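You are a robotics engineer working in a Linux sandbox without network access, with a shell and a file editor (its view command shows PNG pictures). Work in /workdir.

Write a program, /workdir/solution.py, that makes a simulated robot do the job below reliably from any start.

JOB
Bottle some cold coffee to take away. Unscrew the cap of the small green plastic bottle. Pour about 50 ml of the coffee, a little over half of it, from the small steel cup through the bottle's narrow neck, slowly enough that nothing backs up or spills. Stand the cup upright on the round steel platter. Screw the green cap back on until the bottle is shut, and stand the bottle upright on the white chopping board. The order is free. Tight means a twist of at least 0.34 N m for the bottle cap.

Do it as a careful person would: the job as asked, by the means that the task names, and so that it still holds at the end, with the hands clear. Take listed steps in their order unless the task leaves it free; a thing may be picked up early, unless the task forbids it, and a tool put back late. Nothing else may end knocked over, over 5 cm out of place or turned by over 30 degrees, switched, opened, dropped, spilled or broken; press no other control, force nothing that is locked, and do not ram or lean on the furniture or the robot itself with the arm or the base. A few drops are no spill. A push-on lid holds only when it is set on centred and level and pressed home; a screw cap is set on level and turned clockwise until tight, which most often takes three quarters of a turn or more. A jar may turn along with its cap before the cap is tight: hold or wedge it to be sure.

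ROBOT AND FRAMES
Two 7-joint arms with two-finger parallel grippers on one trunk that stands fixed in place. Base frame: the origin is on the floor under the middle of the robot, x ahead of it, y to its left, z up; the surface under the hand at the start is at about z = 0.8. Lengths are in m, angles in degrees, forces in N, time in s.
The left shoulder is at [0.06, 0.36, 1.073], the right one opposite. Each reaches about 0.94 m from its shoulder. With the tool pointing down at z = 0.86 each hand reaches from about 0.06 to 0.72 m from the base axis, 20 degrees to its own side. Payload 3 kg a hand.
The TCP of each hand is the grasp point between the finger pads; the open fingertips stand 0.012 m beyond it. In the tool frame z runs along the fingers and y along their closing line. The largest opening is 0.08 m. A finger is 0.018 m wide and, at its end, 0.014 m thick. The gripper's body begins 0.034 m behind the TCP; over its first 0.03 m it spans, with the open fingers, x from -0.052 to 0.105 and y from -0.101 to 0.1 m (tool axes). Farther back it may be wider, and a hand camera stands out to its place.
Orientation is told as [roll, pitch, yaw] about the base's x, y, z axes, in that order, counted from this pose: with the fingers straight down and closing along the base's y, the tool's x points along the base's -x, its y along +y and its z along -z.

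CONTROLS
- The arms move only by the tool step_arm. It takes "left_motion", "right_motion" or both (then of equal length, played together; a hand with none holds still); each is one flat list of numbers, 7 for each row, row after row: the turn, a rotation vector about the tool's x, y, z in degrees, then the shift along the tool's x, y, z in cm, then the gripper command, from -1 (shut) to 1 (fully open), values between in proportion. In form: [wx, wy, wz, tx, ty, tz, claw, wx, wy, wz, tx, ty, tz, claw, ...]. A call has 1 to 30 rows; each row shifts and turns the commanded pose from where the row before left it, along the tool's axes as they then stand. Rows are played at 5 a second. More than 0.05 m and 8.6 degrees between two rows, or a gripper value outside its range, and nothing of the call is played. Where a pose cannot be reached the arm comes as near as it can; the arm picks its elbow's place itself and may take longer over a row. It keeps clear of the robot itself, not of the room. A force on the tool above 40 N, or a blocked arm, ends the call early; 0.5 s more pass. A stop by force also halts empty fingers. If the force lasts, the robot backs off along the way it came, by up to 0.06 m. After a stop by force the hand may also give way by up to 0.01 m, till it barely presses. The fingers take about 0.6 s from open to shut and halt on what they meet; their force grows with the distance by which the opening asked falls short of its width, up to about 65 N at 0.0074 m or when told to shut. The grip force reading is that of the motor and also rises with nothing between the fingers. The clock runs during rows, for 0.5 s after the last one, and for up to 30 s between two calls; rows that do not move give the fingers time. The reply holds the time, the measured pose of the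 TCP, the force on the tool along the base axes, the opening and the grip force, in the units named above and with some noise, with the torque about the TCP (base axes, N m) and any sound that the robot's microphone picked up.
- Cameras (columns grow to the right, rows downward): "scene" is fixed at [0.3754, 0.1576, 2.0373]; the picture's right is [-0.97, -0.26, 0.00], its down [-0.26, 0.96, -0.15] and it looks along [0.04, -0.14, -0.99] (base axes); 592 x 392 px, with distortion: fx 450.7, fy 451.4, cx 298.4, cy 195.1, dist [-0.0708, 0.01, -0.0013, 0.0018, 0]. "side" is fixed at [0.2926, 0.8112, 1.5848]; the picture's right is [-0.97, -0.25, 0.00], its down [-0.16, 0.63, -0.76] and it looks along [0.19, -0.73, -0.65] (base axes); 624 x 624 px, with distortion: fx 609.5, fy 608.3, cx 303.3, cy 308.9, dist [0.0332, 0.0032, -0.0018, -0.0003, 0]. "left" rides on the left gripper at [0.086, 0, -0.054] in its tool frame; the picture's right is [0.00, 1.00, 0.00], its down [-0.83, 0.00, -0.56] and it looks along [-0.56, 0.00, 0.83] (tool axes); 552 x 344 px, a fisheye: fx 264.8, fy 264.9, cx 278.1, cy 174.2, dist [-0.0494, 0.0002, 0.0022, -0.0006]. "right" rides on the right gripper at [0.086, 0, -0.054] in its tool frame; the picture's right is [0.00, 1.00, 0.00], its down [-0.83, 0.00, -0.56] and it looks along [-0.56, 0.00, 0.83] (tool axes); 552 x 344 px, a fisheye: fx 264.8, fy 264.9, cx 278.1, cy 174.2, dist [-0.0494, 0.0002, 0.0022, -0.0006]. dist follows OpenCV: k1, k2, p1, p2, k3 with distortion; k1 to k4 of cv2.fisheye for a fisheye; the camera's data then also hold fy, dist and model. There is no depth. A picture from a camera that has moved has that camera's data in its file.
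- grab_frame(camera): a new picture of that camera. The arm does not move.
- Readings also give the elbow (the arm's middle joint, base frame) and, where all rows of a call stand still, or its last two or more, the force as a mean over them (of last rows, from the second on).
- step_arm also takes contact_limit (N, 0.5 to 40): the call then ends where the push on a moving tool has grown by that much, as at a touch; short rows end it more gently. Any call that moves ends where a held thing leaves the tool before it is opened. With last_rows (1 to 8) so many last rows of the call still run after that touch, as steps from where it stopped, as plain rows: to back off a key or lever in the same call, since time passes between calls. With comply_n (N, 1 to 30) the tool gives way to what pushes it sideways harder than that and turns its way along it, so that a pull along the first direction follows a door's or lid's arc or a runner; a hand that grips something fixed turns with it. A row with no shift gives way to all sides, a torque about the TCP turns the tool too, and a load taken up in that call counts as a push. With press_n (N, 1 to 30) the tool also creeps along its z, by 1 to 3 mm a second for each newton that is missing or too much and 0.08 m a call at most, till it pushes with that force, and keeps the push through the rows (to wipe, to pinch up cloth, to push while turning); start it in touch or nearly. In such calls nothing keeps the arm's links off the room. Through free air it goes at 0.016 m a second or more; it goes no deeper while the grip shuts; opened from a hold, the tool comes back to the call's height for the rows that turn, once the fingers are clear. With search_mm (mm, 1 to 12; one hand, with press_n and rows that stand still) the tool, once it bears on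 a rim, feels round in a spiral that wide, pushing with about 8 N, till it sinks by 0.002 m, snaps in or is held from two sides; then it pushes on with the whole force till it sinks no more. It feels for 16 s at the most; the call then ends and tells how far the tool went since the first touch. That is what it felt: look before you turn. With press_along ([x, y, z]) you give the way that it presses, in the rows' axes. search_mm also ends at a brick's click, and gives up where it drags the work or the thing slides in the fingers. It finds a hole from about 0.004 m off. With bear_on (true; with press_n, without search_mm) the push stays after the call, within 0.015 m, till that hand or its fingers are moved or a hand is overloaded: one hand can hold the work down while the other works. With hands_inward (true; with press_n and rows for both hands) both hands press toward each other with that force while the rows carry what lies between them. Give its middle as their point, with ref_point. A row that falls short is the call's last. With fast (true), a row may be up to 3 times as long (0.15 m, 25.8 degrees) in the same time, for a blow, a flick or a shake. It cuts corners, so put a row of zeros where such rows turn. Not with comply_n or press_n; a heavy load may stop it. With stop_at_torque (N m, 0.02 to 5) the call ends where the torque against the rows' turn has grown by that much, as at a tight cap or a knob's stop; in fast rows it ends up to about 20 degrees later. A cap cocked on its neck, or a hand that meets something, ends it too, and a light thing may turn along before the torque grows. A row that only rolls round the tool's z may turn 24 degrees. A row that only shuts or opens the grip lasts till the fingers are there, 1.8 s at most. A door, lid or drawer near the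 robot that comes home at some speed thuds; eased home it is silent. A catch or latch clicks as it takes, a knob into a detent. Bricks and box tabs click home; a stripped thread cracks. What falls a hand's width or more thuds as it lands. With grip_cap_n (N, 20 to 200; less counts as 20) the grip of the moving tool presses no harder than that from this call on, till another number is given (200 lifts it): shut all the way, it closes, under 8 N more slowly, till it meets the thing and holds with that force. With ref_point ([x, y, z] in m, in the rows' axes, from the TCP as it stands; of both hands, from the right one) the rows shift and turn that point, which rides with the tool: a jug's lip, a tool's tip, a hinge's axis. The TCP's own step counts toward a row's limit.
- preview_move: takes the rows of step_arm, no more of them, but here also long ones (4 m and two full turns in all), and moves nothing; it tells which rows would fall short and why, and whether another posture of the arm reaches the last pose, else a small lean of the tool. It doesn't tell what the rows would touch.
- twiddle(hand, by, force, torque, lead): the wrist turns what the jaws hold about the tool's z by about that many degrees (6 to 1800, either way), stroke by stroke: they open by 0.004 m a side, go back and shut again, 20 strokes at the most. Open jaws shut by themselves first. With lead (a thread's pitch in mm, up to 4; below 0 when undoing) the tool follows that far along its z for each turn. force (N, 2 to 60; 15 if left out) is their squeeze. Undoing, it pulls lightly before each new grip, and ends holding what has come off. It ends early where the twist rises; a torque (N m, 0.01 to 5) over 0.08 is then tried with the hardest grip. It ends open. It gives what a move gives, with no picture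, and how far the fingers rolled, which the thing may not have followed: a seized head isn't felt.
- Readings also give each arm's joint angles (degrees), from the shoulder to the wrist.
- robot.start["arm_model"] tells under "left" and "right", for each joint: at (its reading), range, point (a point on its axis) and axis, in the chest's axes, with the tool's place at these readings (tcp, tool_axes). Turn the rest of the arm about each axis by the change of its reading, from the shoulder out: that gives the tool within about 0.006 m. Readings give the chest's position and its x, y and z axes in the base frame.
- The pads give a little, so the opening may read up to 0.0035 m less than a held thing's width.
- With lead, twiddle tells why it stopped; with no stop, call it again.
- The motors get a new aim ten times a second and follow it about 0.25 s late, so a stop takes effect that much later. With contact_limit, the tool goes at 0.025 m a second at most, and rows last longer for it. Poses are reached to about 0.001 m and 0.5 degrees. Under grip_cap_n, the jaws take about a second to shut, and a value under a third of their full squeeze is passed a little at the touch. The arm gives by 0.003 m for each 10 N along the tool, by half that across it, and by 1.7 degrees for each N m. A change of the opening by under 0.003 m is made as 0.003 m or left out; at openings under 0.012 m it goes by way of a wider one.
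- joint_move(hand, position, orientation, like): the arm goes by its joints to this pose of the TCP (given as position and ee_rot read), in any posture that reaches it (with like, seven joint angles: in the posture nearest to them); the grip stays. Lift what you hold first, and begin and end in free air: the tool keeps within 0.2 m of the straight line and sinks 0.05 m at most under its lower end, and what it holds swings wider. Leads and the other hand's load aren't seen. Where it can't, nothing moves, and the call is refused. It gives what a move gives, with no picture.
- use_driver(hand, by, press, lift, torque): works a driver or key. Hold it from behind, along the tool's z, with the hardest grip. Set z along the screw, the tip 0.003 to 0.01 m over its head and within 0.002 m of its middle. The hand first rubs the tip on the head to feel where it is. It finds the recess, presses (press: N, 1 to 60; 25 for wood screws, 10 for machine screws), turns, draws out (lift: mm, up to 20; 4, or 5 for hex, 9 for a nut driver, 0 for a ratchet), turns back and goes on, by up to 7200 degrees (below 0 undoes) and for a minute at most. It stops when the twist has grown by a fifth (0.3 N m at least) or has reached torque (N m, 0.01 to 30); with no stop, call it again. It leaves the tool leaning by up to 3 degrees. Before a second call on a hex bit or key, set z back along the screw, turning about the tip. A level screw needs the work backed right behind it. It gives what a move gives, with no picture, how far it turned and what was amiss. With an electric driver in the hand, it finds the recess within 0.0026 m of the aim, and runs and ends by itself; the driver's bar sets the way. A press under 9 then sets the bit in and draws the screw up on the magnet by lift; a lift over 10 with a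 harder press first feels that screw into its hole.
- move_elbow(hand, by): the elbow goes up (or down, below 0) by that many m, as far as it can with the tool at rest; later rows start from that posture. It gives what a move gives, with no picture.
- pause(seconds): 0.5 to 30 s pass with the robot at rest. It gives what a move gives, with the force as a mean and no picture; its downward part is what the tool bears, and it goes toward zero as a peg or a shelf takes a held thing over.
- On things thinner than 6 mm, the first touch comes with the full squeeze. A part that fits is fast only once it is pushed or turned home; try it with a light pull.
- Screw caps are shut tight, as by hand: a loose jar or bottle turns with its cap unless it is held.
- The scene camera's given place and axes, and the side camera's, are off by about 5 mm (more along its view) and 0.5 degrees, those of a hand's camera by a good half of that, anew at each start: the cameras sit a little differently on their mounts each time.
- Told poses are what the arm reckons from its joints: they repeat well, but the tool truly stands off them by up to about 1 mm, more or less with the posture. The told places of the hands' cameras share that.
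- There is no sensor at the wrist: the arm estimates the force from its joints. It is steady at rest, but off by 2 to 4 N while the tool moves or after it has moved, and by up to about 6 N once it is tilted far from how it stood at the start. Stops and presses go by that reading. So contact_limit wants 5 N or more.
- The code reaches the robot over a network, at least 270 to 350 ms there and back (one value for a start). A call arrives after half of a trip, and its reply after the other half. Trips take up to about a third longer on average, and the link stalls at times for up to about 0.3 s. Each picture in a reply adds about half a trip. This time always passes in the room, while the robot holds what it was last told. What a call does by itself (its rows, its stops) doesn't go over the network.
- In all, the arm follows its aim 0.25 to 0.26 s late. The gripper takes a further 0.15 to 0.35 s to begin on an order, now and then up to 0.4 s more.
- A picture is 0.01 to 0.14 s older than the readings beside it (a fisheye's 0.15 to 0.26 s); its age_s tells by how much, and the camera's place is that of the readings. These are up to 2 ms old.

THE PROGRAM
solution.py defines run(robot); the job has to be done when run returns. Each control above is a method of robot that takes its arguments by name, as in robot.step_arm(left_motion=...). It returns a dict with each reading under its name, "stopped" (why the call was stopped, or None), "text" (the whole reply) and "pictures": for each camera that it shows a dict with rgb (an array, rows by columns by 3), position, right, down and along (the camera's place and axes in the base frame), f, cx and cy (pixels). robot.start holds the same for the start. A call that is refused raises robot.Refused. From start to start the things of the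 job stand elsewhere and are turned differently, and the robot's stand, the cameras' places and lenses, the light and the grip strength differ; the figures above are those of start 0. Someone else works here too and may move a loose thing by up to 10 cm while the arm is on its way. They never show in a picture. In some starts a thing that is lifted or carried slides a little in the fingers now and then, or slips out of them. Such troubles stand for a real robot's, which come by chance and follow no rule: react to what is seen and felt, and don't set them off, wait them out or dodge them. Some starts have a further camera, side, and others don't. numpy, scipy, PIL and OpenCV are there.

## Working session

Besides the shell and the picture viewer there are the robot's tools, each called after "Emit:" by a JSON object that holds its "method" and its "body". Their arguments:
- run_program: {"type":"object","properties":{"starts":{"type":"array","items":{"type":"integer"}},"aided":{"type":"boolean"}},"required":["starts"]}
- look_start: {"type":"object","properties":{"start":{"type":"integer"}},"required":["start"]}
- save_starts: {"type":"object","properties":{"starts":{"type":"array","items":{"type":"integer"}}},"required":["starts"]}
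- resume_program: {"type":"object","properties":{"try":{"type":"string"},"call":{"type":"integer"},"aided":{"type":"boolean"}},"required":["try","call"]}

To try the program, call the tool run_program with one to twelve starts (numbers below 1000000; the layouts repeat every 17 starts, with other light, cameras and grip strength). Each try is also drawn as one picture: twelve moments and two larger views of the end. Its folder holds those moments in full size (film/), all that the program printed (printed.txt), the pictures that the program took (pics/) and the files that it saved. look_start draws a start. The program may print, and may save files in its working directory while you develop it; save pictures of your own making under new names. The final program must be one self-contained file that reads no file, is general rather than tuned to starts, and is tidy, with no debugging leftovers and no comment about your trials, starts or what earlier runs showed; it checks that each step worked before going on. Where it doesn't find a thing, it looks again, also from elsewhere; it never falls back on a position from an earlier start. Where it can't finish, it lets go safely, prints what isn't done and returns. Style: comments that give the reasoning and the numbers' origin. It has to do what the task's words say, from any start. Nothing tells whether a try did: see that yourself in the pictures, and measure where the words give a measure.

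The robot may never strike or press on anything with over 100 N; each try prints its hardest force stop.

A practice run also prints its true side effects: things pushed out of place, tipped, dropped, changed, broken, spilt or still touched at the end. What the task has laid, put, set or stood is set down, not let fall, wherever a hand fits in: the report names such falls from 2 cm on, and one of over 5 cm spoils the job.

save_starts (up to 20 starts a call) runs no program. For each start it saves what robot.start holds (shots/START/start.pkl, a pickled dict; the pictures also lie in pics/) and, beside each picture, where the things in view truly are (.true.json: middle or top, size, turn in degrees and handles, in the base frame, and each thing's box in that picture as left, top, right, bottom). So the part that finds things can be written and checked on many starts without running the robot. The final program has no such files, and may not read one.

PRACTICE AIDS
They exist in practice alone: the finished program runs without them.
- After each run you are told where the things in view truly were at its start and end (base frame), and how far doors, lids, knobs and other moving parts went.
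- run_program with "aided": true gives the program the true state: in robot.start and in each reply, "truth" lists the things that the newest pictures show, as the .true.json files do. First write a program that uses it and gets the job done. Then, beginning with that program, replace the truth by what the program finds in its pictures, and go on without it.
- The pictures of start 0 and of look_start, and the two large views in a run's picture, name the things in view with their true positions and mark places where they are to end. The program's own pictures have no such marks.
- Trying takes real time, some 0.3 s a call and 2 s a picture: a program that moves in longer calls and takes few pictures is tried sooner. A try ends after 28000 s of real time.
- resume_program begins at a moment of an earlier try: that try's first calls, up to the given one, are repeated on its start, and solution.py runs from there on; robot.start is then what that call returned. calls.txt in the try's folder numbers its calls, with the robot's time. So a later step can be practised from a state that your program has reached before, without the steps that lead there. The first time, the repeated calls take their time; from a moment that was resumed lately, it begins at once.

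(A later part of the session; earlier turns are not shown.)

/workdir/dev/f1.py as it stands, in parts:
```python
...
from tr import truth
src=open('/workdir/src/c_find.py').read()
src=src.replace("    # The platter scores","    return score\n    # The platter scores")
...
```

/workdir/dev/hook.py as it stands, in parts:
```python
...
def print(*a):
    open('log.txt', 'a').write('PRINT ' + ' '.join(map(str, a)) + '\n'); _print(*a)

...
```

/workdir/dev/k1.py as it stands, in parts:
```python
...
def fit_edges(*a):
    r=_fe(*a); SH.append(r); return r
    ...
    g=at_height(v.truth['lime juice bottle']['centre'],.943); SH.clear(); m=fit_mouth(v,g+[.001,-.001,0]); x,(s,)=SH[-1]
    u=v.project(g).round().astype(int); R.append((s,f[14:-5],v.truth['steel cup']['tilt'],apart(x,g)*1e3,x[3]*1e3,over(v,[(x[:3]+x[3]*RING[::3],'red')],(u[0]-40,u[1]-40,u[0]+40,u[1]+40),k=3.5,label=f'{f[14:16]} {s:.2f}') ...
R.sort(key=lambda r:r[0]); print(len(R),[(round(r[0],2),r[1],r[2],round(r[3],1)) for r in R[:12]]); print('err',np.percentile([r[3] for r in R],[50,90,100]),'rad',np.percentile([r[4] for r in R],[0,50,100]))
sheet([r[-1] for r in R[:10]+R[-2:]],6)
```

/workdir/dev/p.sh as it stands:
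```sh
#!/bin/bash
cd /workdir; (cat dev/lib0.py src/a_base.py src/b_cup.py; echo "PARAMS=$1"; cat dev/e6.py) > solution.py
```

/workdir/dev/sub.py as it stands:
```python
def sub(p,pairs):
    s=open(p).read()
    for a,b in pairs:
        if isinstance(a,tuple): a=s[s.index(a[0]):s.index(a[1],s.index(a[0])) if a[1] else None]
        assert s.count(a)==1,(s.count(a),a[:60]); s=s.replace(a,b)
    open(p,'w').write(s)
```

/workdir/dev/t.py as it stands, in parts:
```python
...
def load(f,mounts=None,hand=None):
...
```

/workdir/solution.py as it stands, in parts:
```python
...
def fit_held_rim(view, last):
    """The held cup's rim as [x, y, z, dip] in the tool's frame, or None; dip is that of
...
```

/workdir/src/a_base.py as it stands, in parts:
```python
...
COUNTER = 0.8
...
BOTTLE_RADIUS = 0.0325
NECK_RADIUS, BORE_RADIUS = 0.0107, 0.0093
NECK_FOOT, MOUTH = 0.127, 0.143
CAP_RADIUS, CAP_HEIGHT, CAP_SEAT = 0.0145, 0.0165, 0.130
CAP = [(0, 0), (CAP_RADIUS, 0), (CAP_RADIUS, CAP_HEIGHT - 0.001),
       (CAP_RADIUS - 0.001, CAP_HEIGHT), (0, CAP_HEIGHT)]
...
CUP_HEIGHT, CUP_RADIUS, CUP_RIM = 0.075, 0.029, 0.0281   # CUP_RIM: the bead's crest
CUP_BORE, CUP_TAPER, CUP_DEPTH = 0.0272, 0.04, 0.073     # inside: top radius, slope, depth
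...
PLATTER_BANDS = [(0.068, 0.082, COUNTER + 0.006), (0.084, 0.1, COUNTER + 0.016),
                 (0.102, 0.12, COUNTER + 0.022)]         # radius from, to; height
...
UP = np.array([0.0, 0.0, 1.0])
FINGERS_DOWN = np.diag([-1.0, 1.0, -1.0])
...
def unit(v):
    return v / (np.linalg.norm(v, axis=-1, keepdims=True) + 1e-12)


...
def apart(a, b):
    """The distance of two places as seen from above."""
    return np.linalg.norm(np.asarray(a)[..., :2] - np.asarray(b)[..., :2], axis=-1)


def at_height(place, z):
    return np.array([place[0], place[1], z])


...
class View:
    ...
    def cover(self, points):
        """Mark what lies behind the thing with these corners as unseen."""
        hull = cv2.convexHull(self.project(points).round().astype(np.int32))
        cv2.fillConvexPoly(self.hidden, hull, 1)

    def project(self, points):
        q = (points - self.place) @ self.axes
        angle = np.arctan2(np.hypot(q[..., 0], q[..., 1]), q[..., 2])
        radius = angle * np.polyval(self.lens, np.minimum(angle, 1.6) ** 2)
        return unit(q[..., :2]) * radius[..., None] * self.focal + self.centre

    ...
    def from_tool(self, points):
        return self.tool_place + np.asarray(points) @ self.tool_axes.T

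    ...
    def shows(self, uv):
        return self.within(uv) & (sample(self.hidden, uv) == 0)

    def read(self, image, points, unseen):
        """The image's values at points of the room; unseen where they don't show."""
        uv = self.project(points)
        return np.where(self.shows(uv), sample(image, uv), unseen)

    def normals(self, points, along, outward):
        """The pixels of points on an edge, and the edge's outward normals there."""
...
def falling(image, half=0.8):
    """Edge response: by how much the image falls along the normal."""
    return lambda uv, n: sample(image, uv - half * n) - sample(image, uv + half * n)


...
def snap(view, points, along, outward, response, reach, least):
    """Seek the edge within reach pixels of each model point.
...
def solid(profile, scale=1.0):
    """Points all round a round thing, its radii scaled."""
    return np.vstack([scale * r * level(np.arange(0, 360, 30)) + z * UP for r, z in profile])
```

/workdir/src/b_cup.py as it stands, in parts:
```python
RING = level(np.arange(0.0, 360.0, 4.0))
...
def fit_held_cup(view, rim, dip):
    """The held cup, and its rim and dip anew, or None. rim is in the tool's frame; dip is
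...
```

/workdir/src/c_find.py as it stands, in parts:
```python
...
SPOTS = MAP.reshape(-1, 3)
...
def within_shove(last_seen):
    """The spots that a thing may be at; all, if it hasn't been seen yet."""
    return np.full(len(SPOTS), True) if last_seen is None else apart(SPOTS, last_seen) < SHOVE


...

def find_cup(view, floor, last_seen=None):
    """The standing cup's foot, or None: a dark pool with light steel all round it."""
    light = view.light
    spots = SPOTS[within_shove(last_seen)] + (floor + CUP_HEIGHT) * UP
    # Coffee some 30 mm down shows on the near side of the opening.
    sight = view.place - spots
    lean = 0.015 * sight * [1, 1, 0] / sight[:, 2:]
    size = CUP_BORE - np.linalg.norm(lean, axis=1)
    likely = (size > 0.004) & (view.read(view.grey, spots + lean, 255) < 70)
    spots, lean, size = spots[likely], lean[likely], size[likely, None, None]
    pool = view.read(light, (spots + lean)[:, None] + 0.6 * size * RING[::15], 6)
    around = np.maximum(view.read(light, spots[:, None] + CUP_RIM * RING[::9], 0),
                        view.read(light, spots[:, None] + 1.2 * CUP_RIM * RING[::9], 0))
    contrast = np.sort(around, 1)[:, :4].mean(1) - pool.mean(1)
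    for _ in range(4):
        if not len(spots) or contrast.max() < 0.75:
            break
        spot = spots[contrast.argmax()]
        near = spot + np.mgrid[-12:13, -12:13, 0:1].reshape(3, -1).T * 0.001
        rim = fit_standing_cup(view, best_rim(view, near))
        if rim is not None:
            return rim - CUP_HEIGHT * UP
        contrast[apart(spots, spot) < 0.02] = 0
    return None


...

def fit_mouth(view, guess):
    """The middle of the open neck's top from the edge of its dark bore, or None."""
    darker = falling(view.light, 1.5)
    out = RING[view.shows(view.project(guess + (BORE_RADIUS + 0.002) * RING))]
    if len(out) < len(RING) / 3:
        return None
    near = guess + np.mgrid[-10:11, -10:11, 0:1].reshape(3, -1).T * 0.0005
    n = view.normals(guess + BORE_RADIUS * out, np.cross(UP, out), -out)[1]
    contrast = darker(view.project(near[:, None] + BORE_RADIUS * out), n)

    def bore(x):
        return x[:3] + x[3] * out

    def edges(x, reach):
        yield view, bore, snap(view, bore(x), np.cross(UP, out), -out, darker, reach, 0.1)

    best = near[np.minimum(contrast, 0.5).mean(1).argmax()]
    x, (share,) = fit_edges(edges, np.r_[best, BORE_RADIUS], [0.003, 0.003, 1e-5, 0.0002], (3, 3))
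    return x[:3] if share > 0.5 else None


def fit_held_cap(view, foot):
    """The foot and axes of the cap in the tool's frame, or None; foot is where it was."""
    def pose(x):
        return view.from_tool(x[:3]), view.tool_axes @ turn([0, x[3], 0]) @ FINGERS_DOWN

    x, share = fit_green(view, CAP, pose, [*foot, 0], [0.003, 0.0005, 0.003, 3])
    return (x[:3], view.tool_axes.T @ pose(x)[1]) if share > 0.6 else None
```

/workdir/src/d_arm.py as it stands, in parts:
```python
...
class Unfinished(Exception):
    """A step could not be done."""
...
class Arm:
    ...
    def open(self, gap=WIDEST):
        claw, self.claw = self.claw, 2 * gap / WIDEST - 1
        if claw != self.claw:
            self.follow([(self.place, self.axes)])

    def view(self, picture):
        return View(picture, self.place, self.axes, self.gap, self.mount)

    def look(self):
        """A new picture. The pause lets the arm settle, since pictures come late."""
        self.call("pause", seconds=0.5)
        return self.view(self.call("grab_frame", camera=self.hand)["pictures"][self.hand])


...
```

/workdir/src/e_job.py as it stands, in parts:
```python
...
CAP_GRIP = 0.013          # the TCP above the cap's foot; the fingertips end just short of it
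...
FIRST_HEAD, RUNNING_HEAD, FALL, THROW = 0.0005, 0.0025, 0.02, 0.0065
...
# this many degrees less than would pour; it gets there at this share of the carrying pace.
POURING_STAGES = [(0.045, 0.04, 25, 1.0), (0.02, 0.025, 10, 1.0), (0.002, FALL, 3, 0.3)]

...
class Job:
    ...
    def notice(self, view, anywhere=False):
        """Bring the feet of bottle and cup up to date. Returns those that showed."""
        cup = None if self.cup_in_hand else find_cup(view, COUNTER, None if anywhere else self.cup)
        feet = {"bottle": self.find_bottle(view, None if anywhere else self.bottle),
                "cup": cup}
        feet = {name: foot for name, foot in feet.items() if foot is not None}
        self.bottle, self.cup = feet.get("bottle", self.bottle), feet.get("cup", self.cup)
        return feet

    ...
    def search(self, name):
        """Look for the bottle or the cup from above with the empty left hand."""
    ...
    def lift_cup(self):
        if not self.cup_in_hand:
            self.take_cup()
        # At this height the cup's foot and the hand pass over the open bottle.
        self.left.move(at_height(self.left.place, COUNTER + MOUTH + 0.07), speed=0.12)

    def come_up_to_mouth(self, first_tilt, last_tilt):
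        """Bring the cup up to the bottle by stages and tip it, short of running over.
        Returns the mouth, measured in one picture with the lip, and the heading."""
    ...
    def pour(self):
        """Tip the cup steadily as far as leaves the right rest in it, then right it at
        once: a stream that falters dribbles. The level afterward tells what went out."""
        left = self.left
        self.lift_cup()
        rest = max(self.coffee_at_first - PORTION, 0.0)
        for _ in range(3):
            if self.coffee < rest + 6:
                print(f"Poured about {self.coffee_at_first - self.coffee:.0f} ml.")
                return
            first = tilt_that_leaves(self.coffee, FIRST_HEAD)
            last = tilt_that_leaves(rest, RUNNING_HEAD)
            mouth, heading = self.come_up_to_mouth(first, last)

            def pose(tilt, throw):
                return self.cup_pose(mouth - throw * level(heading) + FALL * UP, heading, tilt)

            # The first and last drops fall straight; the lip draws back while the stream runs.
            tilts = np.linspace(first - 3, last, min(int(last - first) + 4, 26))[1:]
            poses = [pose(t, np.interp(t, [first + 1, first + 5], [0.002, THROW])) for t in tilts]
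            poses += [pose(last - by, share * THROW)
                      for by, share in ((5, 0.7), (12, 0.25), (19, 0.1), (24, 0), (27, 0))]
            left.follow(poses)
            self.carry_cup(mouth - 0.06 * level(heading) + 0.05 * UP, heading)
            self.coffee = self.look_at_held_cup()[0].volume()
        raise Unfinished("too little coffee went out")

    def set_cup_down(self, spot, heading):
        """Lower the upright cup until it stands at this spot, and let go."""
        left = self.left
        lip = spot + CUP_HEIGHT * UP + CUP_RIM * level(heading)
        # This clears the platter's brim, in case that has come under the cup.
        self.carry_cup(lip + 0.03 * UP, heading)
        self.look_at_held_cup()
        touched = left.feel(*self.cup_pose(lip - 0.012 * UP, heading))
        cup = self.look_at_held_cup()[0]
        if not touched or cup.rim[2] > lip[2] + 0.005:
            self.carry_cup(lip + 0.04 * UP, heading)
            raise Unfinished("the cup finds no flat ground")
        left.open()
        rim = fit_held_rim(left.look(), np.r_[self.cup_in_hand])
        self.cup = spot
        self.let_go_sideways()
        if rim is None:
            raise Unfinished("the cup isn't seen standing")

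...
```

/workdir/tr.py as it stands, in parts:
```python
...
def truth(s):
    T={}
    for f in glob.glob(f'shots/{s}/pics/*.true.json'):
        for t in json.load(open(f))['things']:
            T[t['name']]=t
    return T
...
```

View /tmp/m.png

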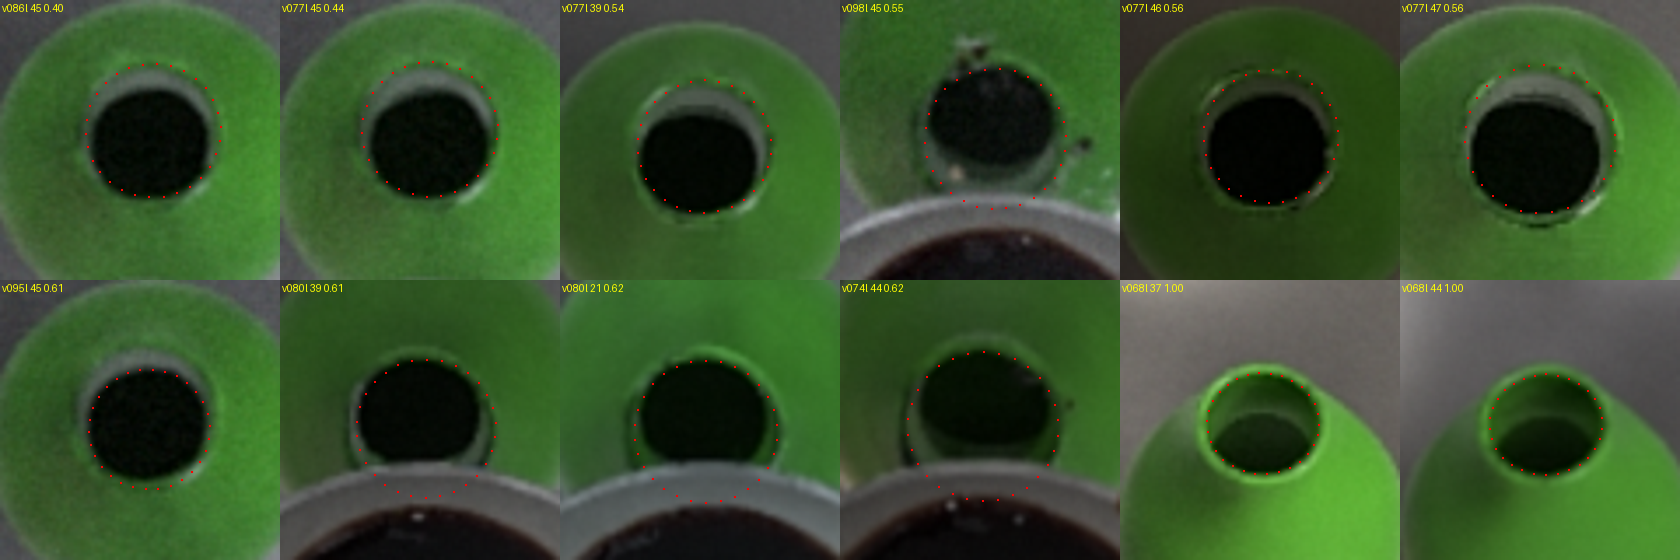

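```bash
cd /workdir; python - <<'E'
exec(open('dev/sub.py').read())
sub('src/c_find.py',[(("def fit_mouth(","def fit_held_cap("),'''def fit_mouth(view, guess):
    """The middle of the open neck's top from the edge of its dark bore, or None."""
    # Seen from straight above, the bore's wall shines; so its lower edge counts too.
    lower = BORE_RADIUS * RING - BORE_LENGTH * UP
    sight = view.place - guess - lower
    through = apart(lower + sight * BORE_LENGTH / sight[:, 2:], UP) < BORE_RADIUS - 0.0005
    bore = np.vstack([BORE_RADIUS * RING, lower[through]])
    bore = bore[view.shows(view.project(guess + bore * [1.2, 1.2, 1]))]
    if len(bore) < len(RING) / 3:
        return None
    darker, inward, along = falling(view.light, 1.5), unit(bore * [-1, -1, 0]), unit(np.cross(UP, bore))
    near = guess + np.mgrid[-10:11, -10:11, 0:1].reshape(3, -1).T * 0.0005
    n = view.normals(guess + bore, along, inward)[1]
    contrast = np.minimum(darker(view.project(near[:, None] + bore), n), 0.5).mean(1)

    def edges(x, reach):
        yield view, lambda y: y + bore, snap(view, x + bore, along, inward, darker, reach, 0.1)

    x, (share,) = fit_edges(edges, near[contrast.argmax()], [0.003, 0.003, 0.0003], (3, 3))
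    return x if share > 0.4 else None


''')])
sub('src/a_base.py',[("NECK_RADIUS, BORE_RADIUS = 0.0107, 0.0093\nNECK_FOOT, MOUTH = 0.127, 0.143\n","NECK_RADIUS, BORE_RADIUS, BORE_LENGTH, MOUTH = 0.0107, 0.0093, 0.016, 0.143\n")])
sub('dev/k1.py',[("x[3]*1e3,","0,"),("x[:3]+x[3]*RING[::3]","x[:3]+BORE_RADIUS*RING[::3]"),("R=[]\n","R=[]; BORE_LENGTH=float(os.environ.get('L',BORE_LENGTH)); BORE_RADIUS=float(os.environ.get('R',BORE_RADIUS))\n"),("'rad',np.percentile([r[4] for r in R],[0,50,100])","'share',np.mean([r[0] for r in R])"),("R[:12]])","R[:4]])")])
E
grep -n NECK_FOOT src/*; for R in .0093 .009; do for L in .012 .016 .020 .024; do echo $R $L; R=$R L=$L python dev/k1.py | sed 's/np.float64//g'; done; done
```

```text
.0093 .012
49 [(0.18, '39/v077', 38, (4.3)), (0.28, '45/v086', 39, (2.5)), (0.3, '45/v077', 38, (2.8)), (0.3, '45/v095', 39, (2.2))]
err [0.7206 1.8671 4.2743] share 0.5848025410460457
.0093 .016
49 [(0.37, '45/v086', 39, (1.7)), (0.37, '45/v077', 38, (1.8)), (0.41, '39/v077', 38, (0.5)), (0.47, '45/v095', 39, (1.3))]
err [0.5519 1.3677 1.7927] share 0.7437860893703339
.0093 .020
49 [(0.5, '39/v077', 38, (0.6)), (0.52, '45/v077', 38, (1.6)), (0.58, '45/v098', 46, (1.2)), (0.58, '45/v095', 39, (1.3))]
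err [0.5609 1.4058 1.8747] share 0.7477602302313908
.0093 .024
49 [(0.52, '47/v080', 46, (1.5)), (0.54, '51/v074', 46, (0.5)), (0.56, '39/v077', 38, (0.5)), (0.57, '45/v074', 23, (1.8))]
err [0.5403 1.5187 1.7501] share 0.6727154841559106
.009 .012
49 [(0.35, '45/v077', 38, (1.3)), (0.35, '39/v077', 38, (2.8)), (0.35, '47/v077', 39, (2.2)), (0.37, '45/v086', 39, (1.3))]
err [0.604  1.4651 2.847 ] share 0.6183913519237179
.009 .016
49 [(0.47, '47/v077', 39, (0.7)), (0.49, '39/v077', 38, (1.0)), (0.55, '45/v077', 38, (1.3)), (0.56, '45/v098', 46, (1.4))]
err [0.5221 1.2524 1.4875] share 0.7585823861153721
.009 .020
49 [(0.46, '47/v074', 23, (0.4)), (0.5, '51/v074', 46, (0.2)), (0.5, '47/v077', 39, (0.5)), (0.55, '39/v077', 38, (0.9))]
err [0.5655 1.3671 2.0023] share 0.6754323429822344
.009 .024
49 [(0.39, '51/v074', 46, (0.4)), (0.42, '50/v074', 46, (0.9)), (0.48, '47/v074', 23, (0.2)), (0.48, '44/v074', 47, (0.6))]
err [0.6212 1.5245 1.7123] share 0.6232154557014872
```

```bash
cd /workdir; sed -i 's/0.0107, 0.0093, 0.016, 0.143/0.0107, 0.0092, 0.018, 0.143/' src/a_base.py; python dev/k1.py | sed 's/np.float64//g'; cat > dev/k2.py <<'E'
exec(open('/workdir/dev/t.py').read())
_fe=fit_edges; SH=[]
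def fit_edges(*a):
    r=_fe(*a); SH.append(r); return r
R={0:[],1:[]}
for f in [f for a in sys.argv[1:] for f in sorted(glob.glob(a))]:
    v=load(f); T=v.truth
    if 'lime juice bottle' not in T: continue
    c=np.array(T['lime juice bottle']['centre'])
    if apart(v.tool_place,c)>.02 or v.tool_place[2]>1.02: continue
    capped=v.gap>.03
    if not capped: v.cover(v.from_tool(solid(CAP, 1.1) @ FINGERS_DOWN + CAP_GRIP * UP))
    g=at_height(c,.943); fit_mouth(v,g); x,(s,)=SH[-1]; R[int(capped)].append((s,apart(x,g)*1e3))
for k in R: print(k,len(R[k]),np.percentile(R[k],[0,50,100],axis=0).T.round(2).tolist())
E
python dev/k2.py 'runs/03*/v*r.pkl' 'runs/02[59]*/v*r.pkl'
```

```text
49 [(0.48, '47/v077', 39, (0.5)), (0.49, '39/v077', 38, (0.7)), (0.5, '45/v077', 38, (1.5)), (0.55, '45/v098', 46, (1.3))]
err [0.5336 1.3024 1.7147] share 0.779159824072018
0 27 [[0.59, 0.77, 0.89], [0.19, 0.69, 1.79]]
1 39 [[0.09, 0.2, 0.26], [4.39, 6.7, 8.51]]
```

```bash
cd /workdir; python - <<'E'
exec(open('dev/sub.py').read())
sub('src/c_find.py',[("    return x if share > 0.4 else None","    # Half or more of a true bore's edge is clear; a cap's ribs mimic a quarter.\n    return x if share > 0.37 else None"),
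(("    light = view.light\n    spots","    size = CUP_BORE"),'''    spots = np.repeat(SPOTS[within_shove(last_seen)], 2, axis=0) + (COUNTER + CUP_HEIGHT) * UP
    # Coffee 30 or 50 mm down shows on the near side of the opening.
    sight, depth = view.place - spots, np.resize([0.03, 0.05], (len(spots), 1))
    lean = depth / 2 * sight * [1, 1, 0] / sight[:, 2:]
'''),("view.read(light, (spots","view.read(view.light, (spots"),
('''np.maximum(view.read(light, spots[:, None] + CUP_RIM * RING[::9], 0),
                        view.read(light,''','''np.maximum(view.read(view.light, spots[:, None] + CUP_RIM * RING[::9], 0),
                        view.read(view.light,'''),
("def find_cup(view, floor, last_seen=None):","def find_cup(view, last_seen=None):")])
sub('src/e_job.py',[("find_cup(view, COUNTER, None","find_cup(view, None"),
("(0.02, 0.025, 10, 1.0), (0.002, FALL, 3, 0.3)]","(0.02, 0.025, 12, 1.0), (0.002, FALL, 6, 0.3)]"),
("            tilts = np.linspace(first - 3, last, min(int(last - first) + 4, 26))[1:]\n","            tilts = np.r_[first - 5, first - 3.5,\n                          np.linspace(first - 2, last, np.clip(int(last - first) + 3, 2, 23))]\n"),
("        rim = fit_held_rim(left.look(), np.r_[self.cup_in_hand])\n","        standing = fit_held_cup(left.look(), *self.cup_in_hand)\n"),
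("        if rim is None:\n            raise Unfinished(\"the cup isn't seen","        if not standing:\n            raise Unfinished(\"the cup isn't seen"),
('''        if not self.cup_in_hand:
            self.lift_cup()

        def lip''','''        if not self.cup_in_hand:
            self.search("cup")
            if apart(self.cup, self.platter) < PLATTER_BANDS[0][0] - CUP_RADIUS:
                return
            self.lift_cup()

        def lip''')])
E
cat > dev/u1.py <<'E'
exec(open('/workdir/dev/t.py').read())
from multiprocessing import Pool
def one(f):
    v=load(f); T=v.truth.get('steel cup')
    if not T or v.gap<.07 or T['tilt']>2: return
    c=np.array(T['centre']); d=np.linalg.norm(c-v.tool_place)
    if d<.03: return
    high=v.tool_place[2]>1.15; t=time.time(); r=find_cup(v,None if high else c)
    return f[5:-4],high,apart(c,v.place),None if r is None else apart(r,c)*1e3,time.time()-t
R=[r for r in Pool(2).map(one,[f for a in sys.argv[1:] for f in sorted(glob.glob(a))]) if r]
ok=[r for r in R if r[3] is not None]; print(len(R),len(ok),np.percentile([r[3:] for r in ok],[50,95,100],axis=0).T)
print('missed',[(r[0],round(float(r[2]),2)) for r in R if r[3] is None and r[2]<.2]); print('far',[(r[0],int(r[3])) for r in ok if r[3]>6])
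E
OMP_NUM_THREADS=1 python dev/u1.py 'runs/03[012]*/v*l.pkl' 'runs/03[012]*/v00*r.pkl'
```

```text
249 141 [[ 2.0869  6.0447 15.9943]
 [ 0.1776  0.4283  0.5335]]
missed [('032_start49/v010l', 0.17), ('032_start49/v035l', 0.17), ('032_start49/v060l', 0.17), ('032_start51/v021l', 0.19)]
far [('030_start36/v005l', 6), ('030_start39/v015l', 7), ('030_start42/v025l', 15), ('031_start36/v005l', 6), ('032_start48/v005l', 6), ('030_start41/v008r', 7), ('032_start48/v003r', 6), ('032_start50/v008r', 7)]
```

```bash
cd /workdir && ls && wc -l src/*.py && cat dev/b.sh && cat dev/hook.py && cat src/a_base.py
```

```text
dev
pics
runs
shots
solution.py
src
start0
tr.py
  318 src/a_base.py
  149 src/b_cup.py
  200 src/c_find.py
  183 src/d_arm.py
  660 src/e_job.py
 1510 total
#!/bin/bash
# b.sh [final] : build solution.py
cd /workdir; if [ "$1" = final ]; then cat src/[a-z]_*.py > solution.py; else cat src/[a-z]_*.py dev/hook.py $1 > solution.py; fi; python -m pyflakes solution.py 2>/dev/null; python -c "import solution"


# ---- development hooks
import pickle as _pk
np.set_printoptions(suppress=True, linewidth=200)
TRUTH = {}; VERBOSE = 0; _N = [0]; _LOG = []
def _note(r):
    t = r.get('truth')
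    if t:
        for x in (t['things'] if isinstance(t, dict) else t): TRUTH[x['name']] = x
def log(*a):
    s = ' '.join(str(np.round(x, 4)) if isinstance(x, (np.ndarray, float)) else str(x) for x in a)
    open('log.txt', 'a').write(s + '\n')
    if VERBOSE: print(s)
_call = Arm.call
def _c(self, control, **kw):
    try: r = _call(self, control, **kw)
    except Exception as e:
        _N[0] += 1; log(_N[0], control, self.hand, 'REFUSED', str(e)[:300]); raise
    _N[0] += 1; _note(r); h = self.hand
    extra = [l for l in r['text'].split('\n') if not l.startswith(('left_', 'right_', 'chest', 't:', 'taken', 'stopped')) and 'joints allow' not in l]
    if control not in ('grab_frame', 'pause') or extra:
        log(_N[0], control, h, {k: v for k, v in kw.items() if k not in ('left_motion', 'right_motion', 'hand', 'position', 'orientation', 'like')} or '', 't', r.get('t'), r['stopped'] or '', extra or '',
            *[r.get(h + '_' + k) for k in ('position', 'force', 'wrist_torque', 'finger_gap', 'gripper_force')], self.joints.round().astype(int))
    return r
Arm.call = _c
_view = Arm.view
def _v(self, picture):
    _pk.dump(dict(pic=picture, last={k: v for k, v in self.readings.items() if k not in ('pictures', 'truth', 'text')}, truth=dict(TRUTH), mount=self.mount), open(f'v{_N[0]:03d}{self.hand[0]}.pkl', 'wb'))
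    return _view(self, picture)
Arm.view = _v
def _short(r):
    if isinstance(r, Cup): return f'Cup({r.rim.round(4)} tilt {r.tilt:.1f} {r.volume():.1f}ml)'
    if isinstance(r, tuple): return f'{np.round(r[0], 4)} {turn_vector(r[1]).round(1)}'
    return None if r is None else np.round(r, 4)
def _wrap(name, thing):
    f = globals().get(name)
    if f is None: return
    def g(*a, **k):
        r = f(*a, **k); t = TRUTH.get(thing)
        log('     ', name, _short(r), *(['true', t.get('centre', t.get('top')), t['yaw'], t.get('tilt')] if t else [])); return r
    globals()[name] = g
for _n, _t in (('find_green', 'lime juice bottle'), ('find_cup', 'steel cup'), ('find_platter', 'platter'), ('find_board', 'chopping board'), ('find_pot', 'salt pot'),
               ('fit_mouth', 'lime juice bottle'), ('fit_held_cap', 'bottle cap'), ('find_mount', '')): _wrap(_n, _t)
_print = print
def print(*a):
    open('log.txt', 'a').write('PRINT ' + ' '.join(map(str, a)) + '\n'); _print(*a)

_lh = Job.look_at_held_cup
def _l2(self):
    r = _lh(self); log('      ', np.r_[self.cup_in_hand], _short(r[0]), 'true tilt', TRUTH.get('steel cup', {}).get('tilt')); return r
Job.look_at_held_cup = _l2
from collections import namedtuple

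import cv2
import numpy as np
from scipy import ndimage, optimize
from scipy.spatial.transform import Rotation

# ---------------------------------------------------------------- shapes (m)
# The counter's height and the hand's measures are those of the robot's
# description. The things' shapes are measured in close hand-camera pictures.
COUNTER = 0.8
# Round things are given as (radius, height) from the foot up.
BODY = [(0, 0), (0.025, 0), (0.028, 0.008), (0.0325, 0.05), (0.031, 0.095),
        (0.021, 0.118), (0.0107, 0.127)]
BOTTLE_RADIUS = 0.0325
NECK_RADIUS, BORE_RADIUS, BORE_LENGTH, MOUTH = 0.0107, 0.0092, 0.018, 0.143
CAP_RADIUS, CAP_HEIGHT, CAP_SEAT = 0.0145, 0.0165, 0.130
CAP = [(0, 0), (CAP_RADIUS, 0), (CAP_RADIUS, CAP_HEIGHT - 0.001),
       (CAP_RADIUS - 0.001, CAP_HEIGHT), (0, CAP_HEIGHT)]
OPEN_BOTTLE = BODY + [(NECK_RADIUS, MOUTH), (0, MOUTH)]
SHUT_BOTTLE = BODY + [(NECK_RADIUS, CAP_SEAT)] + [(r, CAP_SEAT + z) for r, z in CAP[1:]]
CUP_HEIGHT, CUP_RADIUS, CUP_RIM = 0.075, 0.029, 0.0281   # CUP_RIM: the bead's crest
CUP_BORE, CUP_TAPER, CUP_DEPTH = 0.0272, 0.04, 0.073     # inside: top radius, slope, depth
PLATTER_RADIUS, PLATTER_FLOOR, PLATTER_RIM = 0.118, COUNTER + 0.004, COUNTER + 0.023
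PLATTER_BANDS = [(0.068, 0.082, COUNTER + 0.006), (0.084, 0.1, COUNTER + 0.016),
                 (0.102, 0.12, COUNTER + 0.022)]         # radius from, to; height
BOARD_HALF, BOARD_TOP = np.array([0.13, 0.2]), COUNTER + 0.014
POT_RADIUS = 0.038
POT = [(0, 0), (0.036, 0), (POT_RADIUS, 0.12), (0.033, 0.15), (0, 0.156)]

UP = np.array([0.0, 0.0, 1.0])
FINGERS_DOWN = np.diag([-1.0, 1.0, -1.0])
# A finger's side view: (outward from its pad, along the tool).
FINGER = [(-0.001, 0.014), (0.016, 0.014), (0.03, -0.02), (0.03, -0.04), (0.004, -0.04)]
CAMERA_PLACE = np.array([0.086, 0.0, -0.054])
CAMERA_BOX = np.mgrid[0.06:0.11:2j, -0.024:0.024:2j, -0.085:-0.035:2j].reshape(3, -1).T
CAMERA_AXES = np.array([[0, 1, 0], [-0.827, 0, -0.562], [-0.562, 0, 0.827]]).T


# ------------------------------------------------------------------ geometry
def unit(v):
    return v / (np.linalg.norm(v, axis=-1, keepdims=True) + 1e-12)


def turn(vector):
    """The rotation matrix of a rotation vector in degrees."""
    return cv2.Rodrigues(np.radians(np.asarray(vector, float)))[0]


def turn_vector(matrix):
    return Rotation.from_matrix(matrix).as_rotvec(degrees=True)


def level(heading):
    """Level unit vectors at these headings (degrees from x toward y)."""
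    h = np.radians(heading)
    return np.stack([np.cos(h), np.sin(h), 0 * h], -1)


def heading_of(v):
    return np.degrees(np.arctan2(v[1], v[0]))


def apart(a, b):
    """The distance of two places as seen from above."""
    return np.linalg.norm(np.asarray(a)[..., :2] - np.asarray(b)[..., :2], axis=-1)


def at_height(place, z):
    return np.array([place[0], place[1], z])


def sideways(heading, dip):
    """Tool axes: fingers toward heading and dip degrees down, camera on top."""
    ahead, d = level(heading), np.radians(dip)
    z = np.cos(d) * ahead - np.sin(d) * UP
    x = np.sin(d) * ahead + np.cos(d) * UP
    return np.column_stack([x, np.cross(z, x), z])


def downward(yaw, pitch=0.0):
    """Tool axes: fingers down, the camera looking toward the heading yaw."""
    return turn([0, 0, yaw]) @ turn([0, pitch, 0]) @ FINGERS_DOWN


# ------------------------------------------------------------------ pictures
def sample(image, uv):
    return ndimage.map_coordinates(image, [uv[..., 1], uv[..., 0]], order=1, mode="nearest")


def without_cast(rgb):
    """The picture with its colour cast taken out: most of what is dull here is grey."""
    shares = (rgb / (rgb.mean(2, keepdims=True) + 1e-3))[rgb.mean(2) > 25]
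    return np.minimum(rgb / np.median(shares[np.ptp(shares, axis=1) < 0.7], axis=0), 255)


class View:
    """A hand camera's fisheye picture with the pose that it was taken from."""

    def __init__(self, picture, tool_place, tool_axes, gap, mount):
        self.rgb = without_cast(cv2.GaussianBlur(np.float32(picture["rgb"]), (0, 0), 0.7))
        self.grey = self.rgb.mean(2)
        # Steps in the logarithm don't depend on the exposure; 20 keeps dark grain down.
        self.light = np.log(self.grey + 20)
        # These weights make grey, bread and cheese all read near nought.
        self.green = self.rgb @ np.float32([-0.7, 1.0, -0.3])
        self.focal = np.array([picture["f"], picture["fy"]])
        self.centre = np.array([picture["cx"], picture["cy"]])
        self.lens = np.r_[np.asarray(picture["dist"])[::-1], 1.0]
        self.tool_place, self.tool_axes, self.gap = tool_place, tool_axes, gap
        self.place = tool_place + tool_axes @ mount
        self.axes = tool_axes @ CAMERA_AXES
        # The hand's body fills the picture's lowest seventh; then come the fingers.
        self.hidden = np.zeros(self.grey.shape, np.float32)
        self.hidden[len(self.rgb) * 6 // 7:] = 1
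        for side in (-1, 1):
            self.cover(self.from_tool([[x, side * (gap / 2 + y), z] for x in (-0.012, 0.012)
                                       for y, z in FINGER]))

    def cover(self, points):
        """Mark what lies behind the thing with these corners as unseen."""
        hull = cv2.convexHull(self.project(points).round().astype(np.int32))
        cv2.fillConvexPoly(self.hidden, hull, 1)

    def project(self, points):
        q = (points - self.place) @ self.axes
        angle = np.arctan2(np.hypot(q[..., 0], q[..., 1]), q[..., 2])
        radius = angle * np.polyval(self.lens, np.minimum(angle, 1.6) ** 2)
        return unit(q[..., :2]) * radius[..., None] * self.focal + self.centre

    def rays(self, uv):
        m = (np.asarray(uv, float) - self.centre) / self.focal
        radius = angle = np.linalg.norm(m, axis=-1, keepdims=True)
        for _ in range(8):
            angle = radius / np.polyval(self.lens, angle ** 2)
        return np.concatenate([unit(m) * np.sin(angle), np.cos(angle)], -1) @ self.axes.T

    def on_plane(self, uv, z):
        rays = self.rays(uv)
        return self.place + rays * (z - self.place[2]) / np.minimum(rays[..., 2:], -1e-3)

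    def from_tool(self, points):
        return self.tool_place + np.asarray(points) @ self.tool_axes.T

    def within(self, uv):
        """Which pixels lie in the picture and in the lens's lit circle."""
        rows, columns = self.grey.shape
        return ((uv[..., 0] > 1) & (uv[..., 0] < columns - 2) & (uv[..., 1] > 1)
                & (uv[..., 1] < rows - 2)
                & (np.linalg.norm(uv - self.centre, axis=-1) < 0.485 * columns))

    def shows(self, uv):
        return self.within(uv) & (sample(self.hidden, uv) == 0)

    def read(self, image, points, unseen):
        """The image's values at points of the room; unseen where they don't show."""
        uv = self.project(points)
        return np.where(self.shows(uv), sample(image, uv), unseen)

    def normals(self, points, along, outward):
        """The pixels of points on an edge, and the edge's outward normals there."""
        uv = self.project(points)
        t = self.project(points + 1e-4 * along) - uv
        n = unit(np.stack([-t[..., 1], t[..., 0]], -1))
        side = (n * (self.project(points + 1e-4 * outward) - uv)).sum(-1, keepdims=True)
        return uv, np.where(side < 0, -n, n)


def falling(image, half=0.8):
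    """Edge response: by how much the image falls along the normal."""
    return lambda uv, n: sample(image, uv - half * n) - sample(image, uv + half * n)


def ridge(image, half):
    """Line response: by how much the image stands above both its sides."""
    return lambda uv, n: sample(image, uv) - np.maximum(sample(image, uv - half * n),
                                                        sample(image, uv + half * n))


def snap(view, points, along, outward, response, reach, least):
    """Seek the edge within reach pixels of each model point.

    Returns the edge pixels, their normals and which of them are clear."""
    uv, n = view.normals(points, along, outward)
    offsets = np.arange(-reach, reach + 0.01, 0.25)
    r = response(uv[:, None] + offsets[:, None] * n[:, None], n[:, None])
    peak, best = r.max(1), offsets[r.argmax(1)]
    weight = (np.maximum(r - 0.7 * peak[:, None], 1e-9)
              * (abs(offsets - best[:, None]) < 1.6))
    found = uv + n * (weight @ offsets / weight.sum(1))[:, None]
    return found, n, (peak > least) & (abs(best) < reach - 0.1) & view.within(found)


def fit_edges(edges, guess, spread, reaches):
    """Fit a model's numbers to the edges in pictures, coarse to fine.

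    edges(x, reach) yields (view, points as a function of x, snap's result).
    spread is how far each number may plausibly be from its guess. Returns the
    numbers and, for each edge, the share of it that was seen where it belongs."""
    guess, spread = np.asarray(guess, float), np.asarray(spread, float)
    x = guess

    def misses(y, seen):
        return [((view.project(points(y)) - uv) * n).sum(1) * clear
                for view, points, (uv, n, clear) in seen]

    for reach in reaches:
        seen = list(edges(x, reach))
        for _ in range(3):
            # Cauchy weights; neighbouring points share their errors, hence 0.5.
            weight = 0.5 / np.sqrt(1 + (np.concatenate(misses(x, seen)) / (0.3 * reach)) ** 2)
            x = guess + spread * optimize.least_squares(
                lambda u: np.r_[weight * np.concatenate(misses(guess + spread * u, seen)), 0.4 * u],
                (x - guess) / spread, method="lm", max_nfev=40).x
    return x, [float(np.mean(found[2] & (abs(m) < 1.2))) if len(m) else 0.0
               for m, (_, _, found) in zip(misses(x, seen), seen)]


def outline(profile, eye):
    """Points, tangents and normals on a round thing's outline as seen from eye,
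    in the thing's own axes: lines along its walls and arcs on its creases."""
    profile = np.asarray(profile, float)
    sides = np.diff(profile, axis=0)
    faces = unit(sides[:, ::-1] * [1, -1])
    reach, bearing = np.hypot(eye[0], eye[1]) + 1e-9, heading_of(eye)
    parts = []
    for start, side, (n_r, n_z) in zip(profile, sides, faces):
        if abs(n_r) < 1e-3:
            continue
        cosine = (start[0] + n_z / n_r * (start[1] - eye[2])) / reach
        if abs(cosine) < 1:
            count = int(np.linalg.norm(side) / 0.002) + 1
            r, z = (start + np.outer((np.arange(count) + 0.5) / count, side)).T
            for out in level(bearing + np.degrees(np.arccos(cosine)) * np.array([-1, 1])):
                parts.append([np.outer(r, out) + np.outer(z, UP),
                              np.tile(unit(side[0] * out + side[1] * UP), (count, 1)),
                              np.tile(n_r * out + n_z * UP, (count, 1))])
    for (r, z), below, above in zip(profile[1:-1], faces, faces[1:]):
        if below[0] * above[1] <= below[1] * above[0]:
            continue
        out = level(np.arange(0, 360, np.degrees(0.002 / r)))
        ring = r * out + z * UP
        a, b = below[0] * out + below[1] * UP, above[0] * out + above[1] * UP
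        rim = (a * (eye - ring)).sum(1) * (b * (eye - ring)).sum(1) < 0
        parts.append([ring[rim], np.cross(UP, out)[rim], unit(a + b)[rim]])
    points, along, outward = (np.vstack(part) for part in zip(*parts))
    # Where a line of sight just outside still meets the thing, there is no outline.
    r, z = profile.T
    sight = (points + 0.0005 * outward)[:, None] + np.linspace(-1, 1, 61)[:, None] * (
        z[-1] * unit(points - eye)[:, None])
    free = (apart(sight, UP) >= np.interp(sight[..., 2], z, r)).all(1)
    return points[free], along[free], outward[free]


def find_mount(view):
    """Where the camera truly sits on the hand, from the open fingers in its picture.

    Each black pad meets its pale finger in two straight edges that no background
    can spoil. The camera's small turn is left in: it counts for nothing at the
    fingers, where it matters most. Returns None if the edges don't show."""
    points, along, inward = [], [], []
    z, x = np.linspace(-0.004, 0.009, 14), np.linspace(-0.007, 0.006, 14)
    for side in (-1, 1):
        points += [np.c_[0 * z + 0.009, side * (view.gap / 2 + 0.00928 - 0.044 * z), z],
                   np.c_[x, 0 * x + side * (view.gap / 2 + 0.00828), 0 * x - 0.00612]]
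        along += [[0, 0, 1]] * 14 + [[1, 0, 0]] * 14
        inward += [[0, -side, 0]] * 28
    axes = view.tool_axes
    points, along, inward = view.from_tool(np.vstack(points)), along @ axes.T, inward @ axes.T
    # The mount is off by about 3 mm; search over three times that.
    shifts = np.mgrid[-14:15, -14:15, -14:15].reshape(3, -1).T * 0.00075
    n = view.normals(points[::2], along[::2], inward[::2])[1]
    contrast = falling(np.log(view.grey + 20), 1.5)(
        view.project(points[::2] - (shifts @ axes.T)[:, None]), n)

    def placed(shift):
        return points - axes @ shift

    def edges(shift, reach):
        yield view, placed, snap(view, placed(shift), along, inward, falling(view.grey), reach, 4)

    shift, (share,) = fit_edges(edges, shifts[np.minimum(contrast, 0.6).mean(1).argmax()],
                                [0.003] * 3, (3, 3))
    return axes.T @ (view.place - view.tool_place) + shift if share > 0.8 else None


def fit_green(view, profile, pose, guess, spread):
    """Fit a round green thing's outline. pose(x) gives its foot and its axes.
    Returns x and the share seen of the outline, hidden parts left aside."""
    def edges(x, reach):
        foot, axes = pose(x)
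        parts = outline(profile, (view.place - foot) @ axes)
        uv = view.project(foot + parts[0] @ axes.T)
        # One point in 4 pixels, so that foreshortened stretches count for no more.
        kept = np.unique((uv / 4).round(), axis=0, return_index=True)[1]
        points, along, outward = (part[kept[view.shows(uv[kept])]] for part in parts)

        def placed(y):
            foot, axes = pose(y)
            return foot + points @ axes.T

        yield view, placed, snap(view, placed(x), along @ axes.T, outward @ axes.T,
                                 falling(view.green), reach, 5)

    # The guess may be 12 mm off.
    distance = np.linalg.norm(pose(np.asarray(guess))[0] + profile[-1][1] / 2 * UP - view.place)
    reach = max(0.012 * view.focal[0] / distance, 10)
    x, (share,) = fit_edges(edges, guess, spread, (reach, reach / 2, 5, 3, 3))
    return x, share


def upright(place):
    return place, np.eye(3)


def solid(profile, scale=1.0):
    """Points all round a round thing, its radii scaled."""
    return np.vstack([scale * r * level(np.arange(0, 360, 30)) + z * UP for r, z in profile])
```

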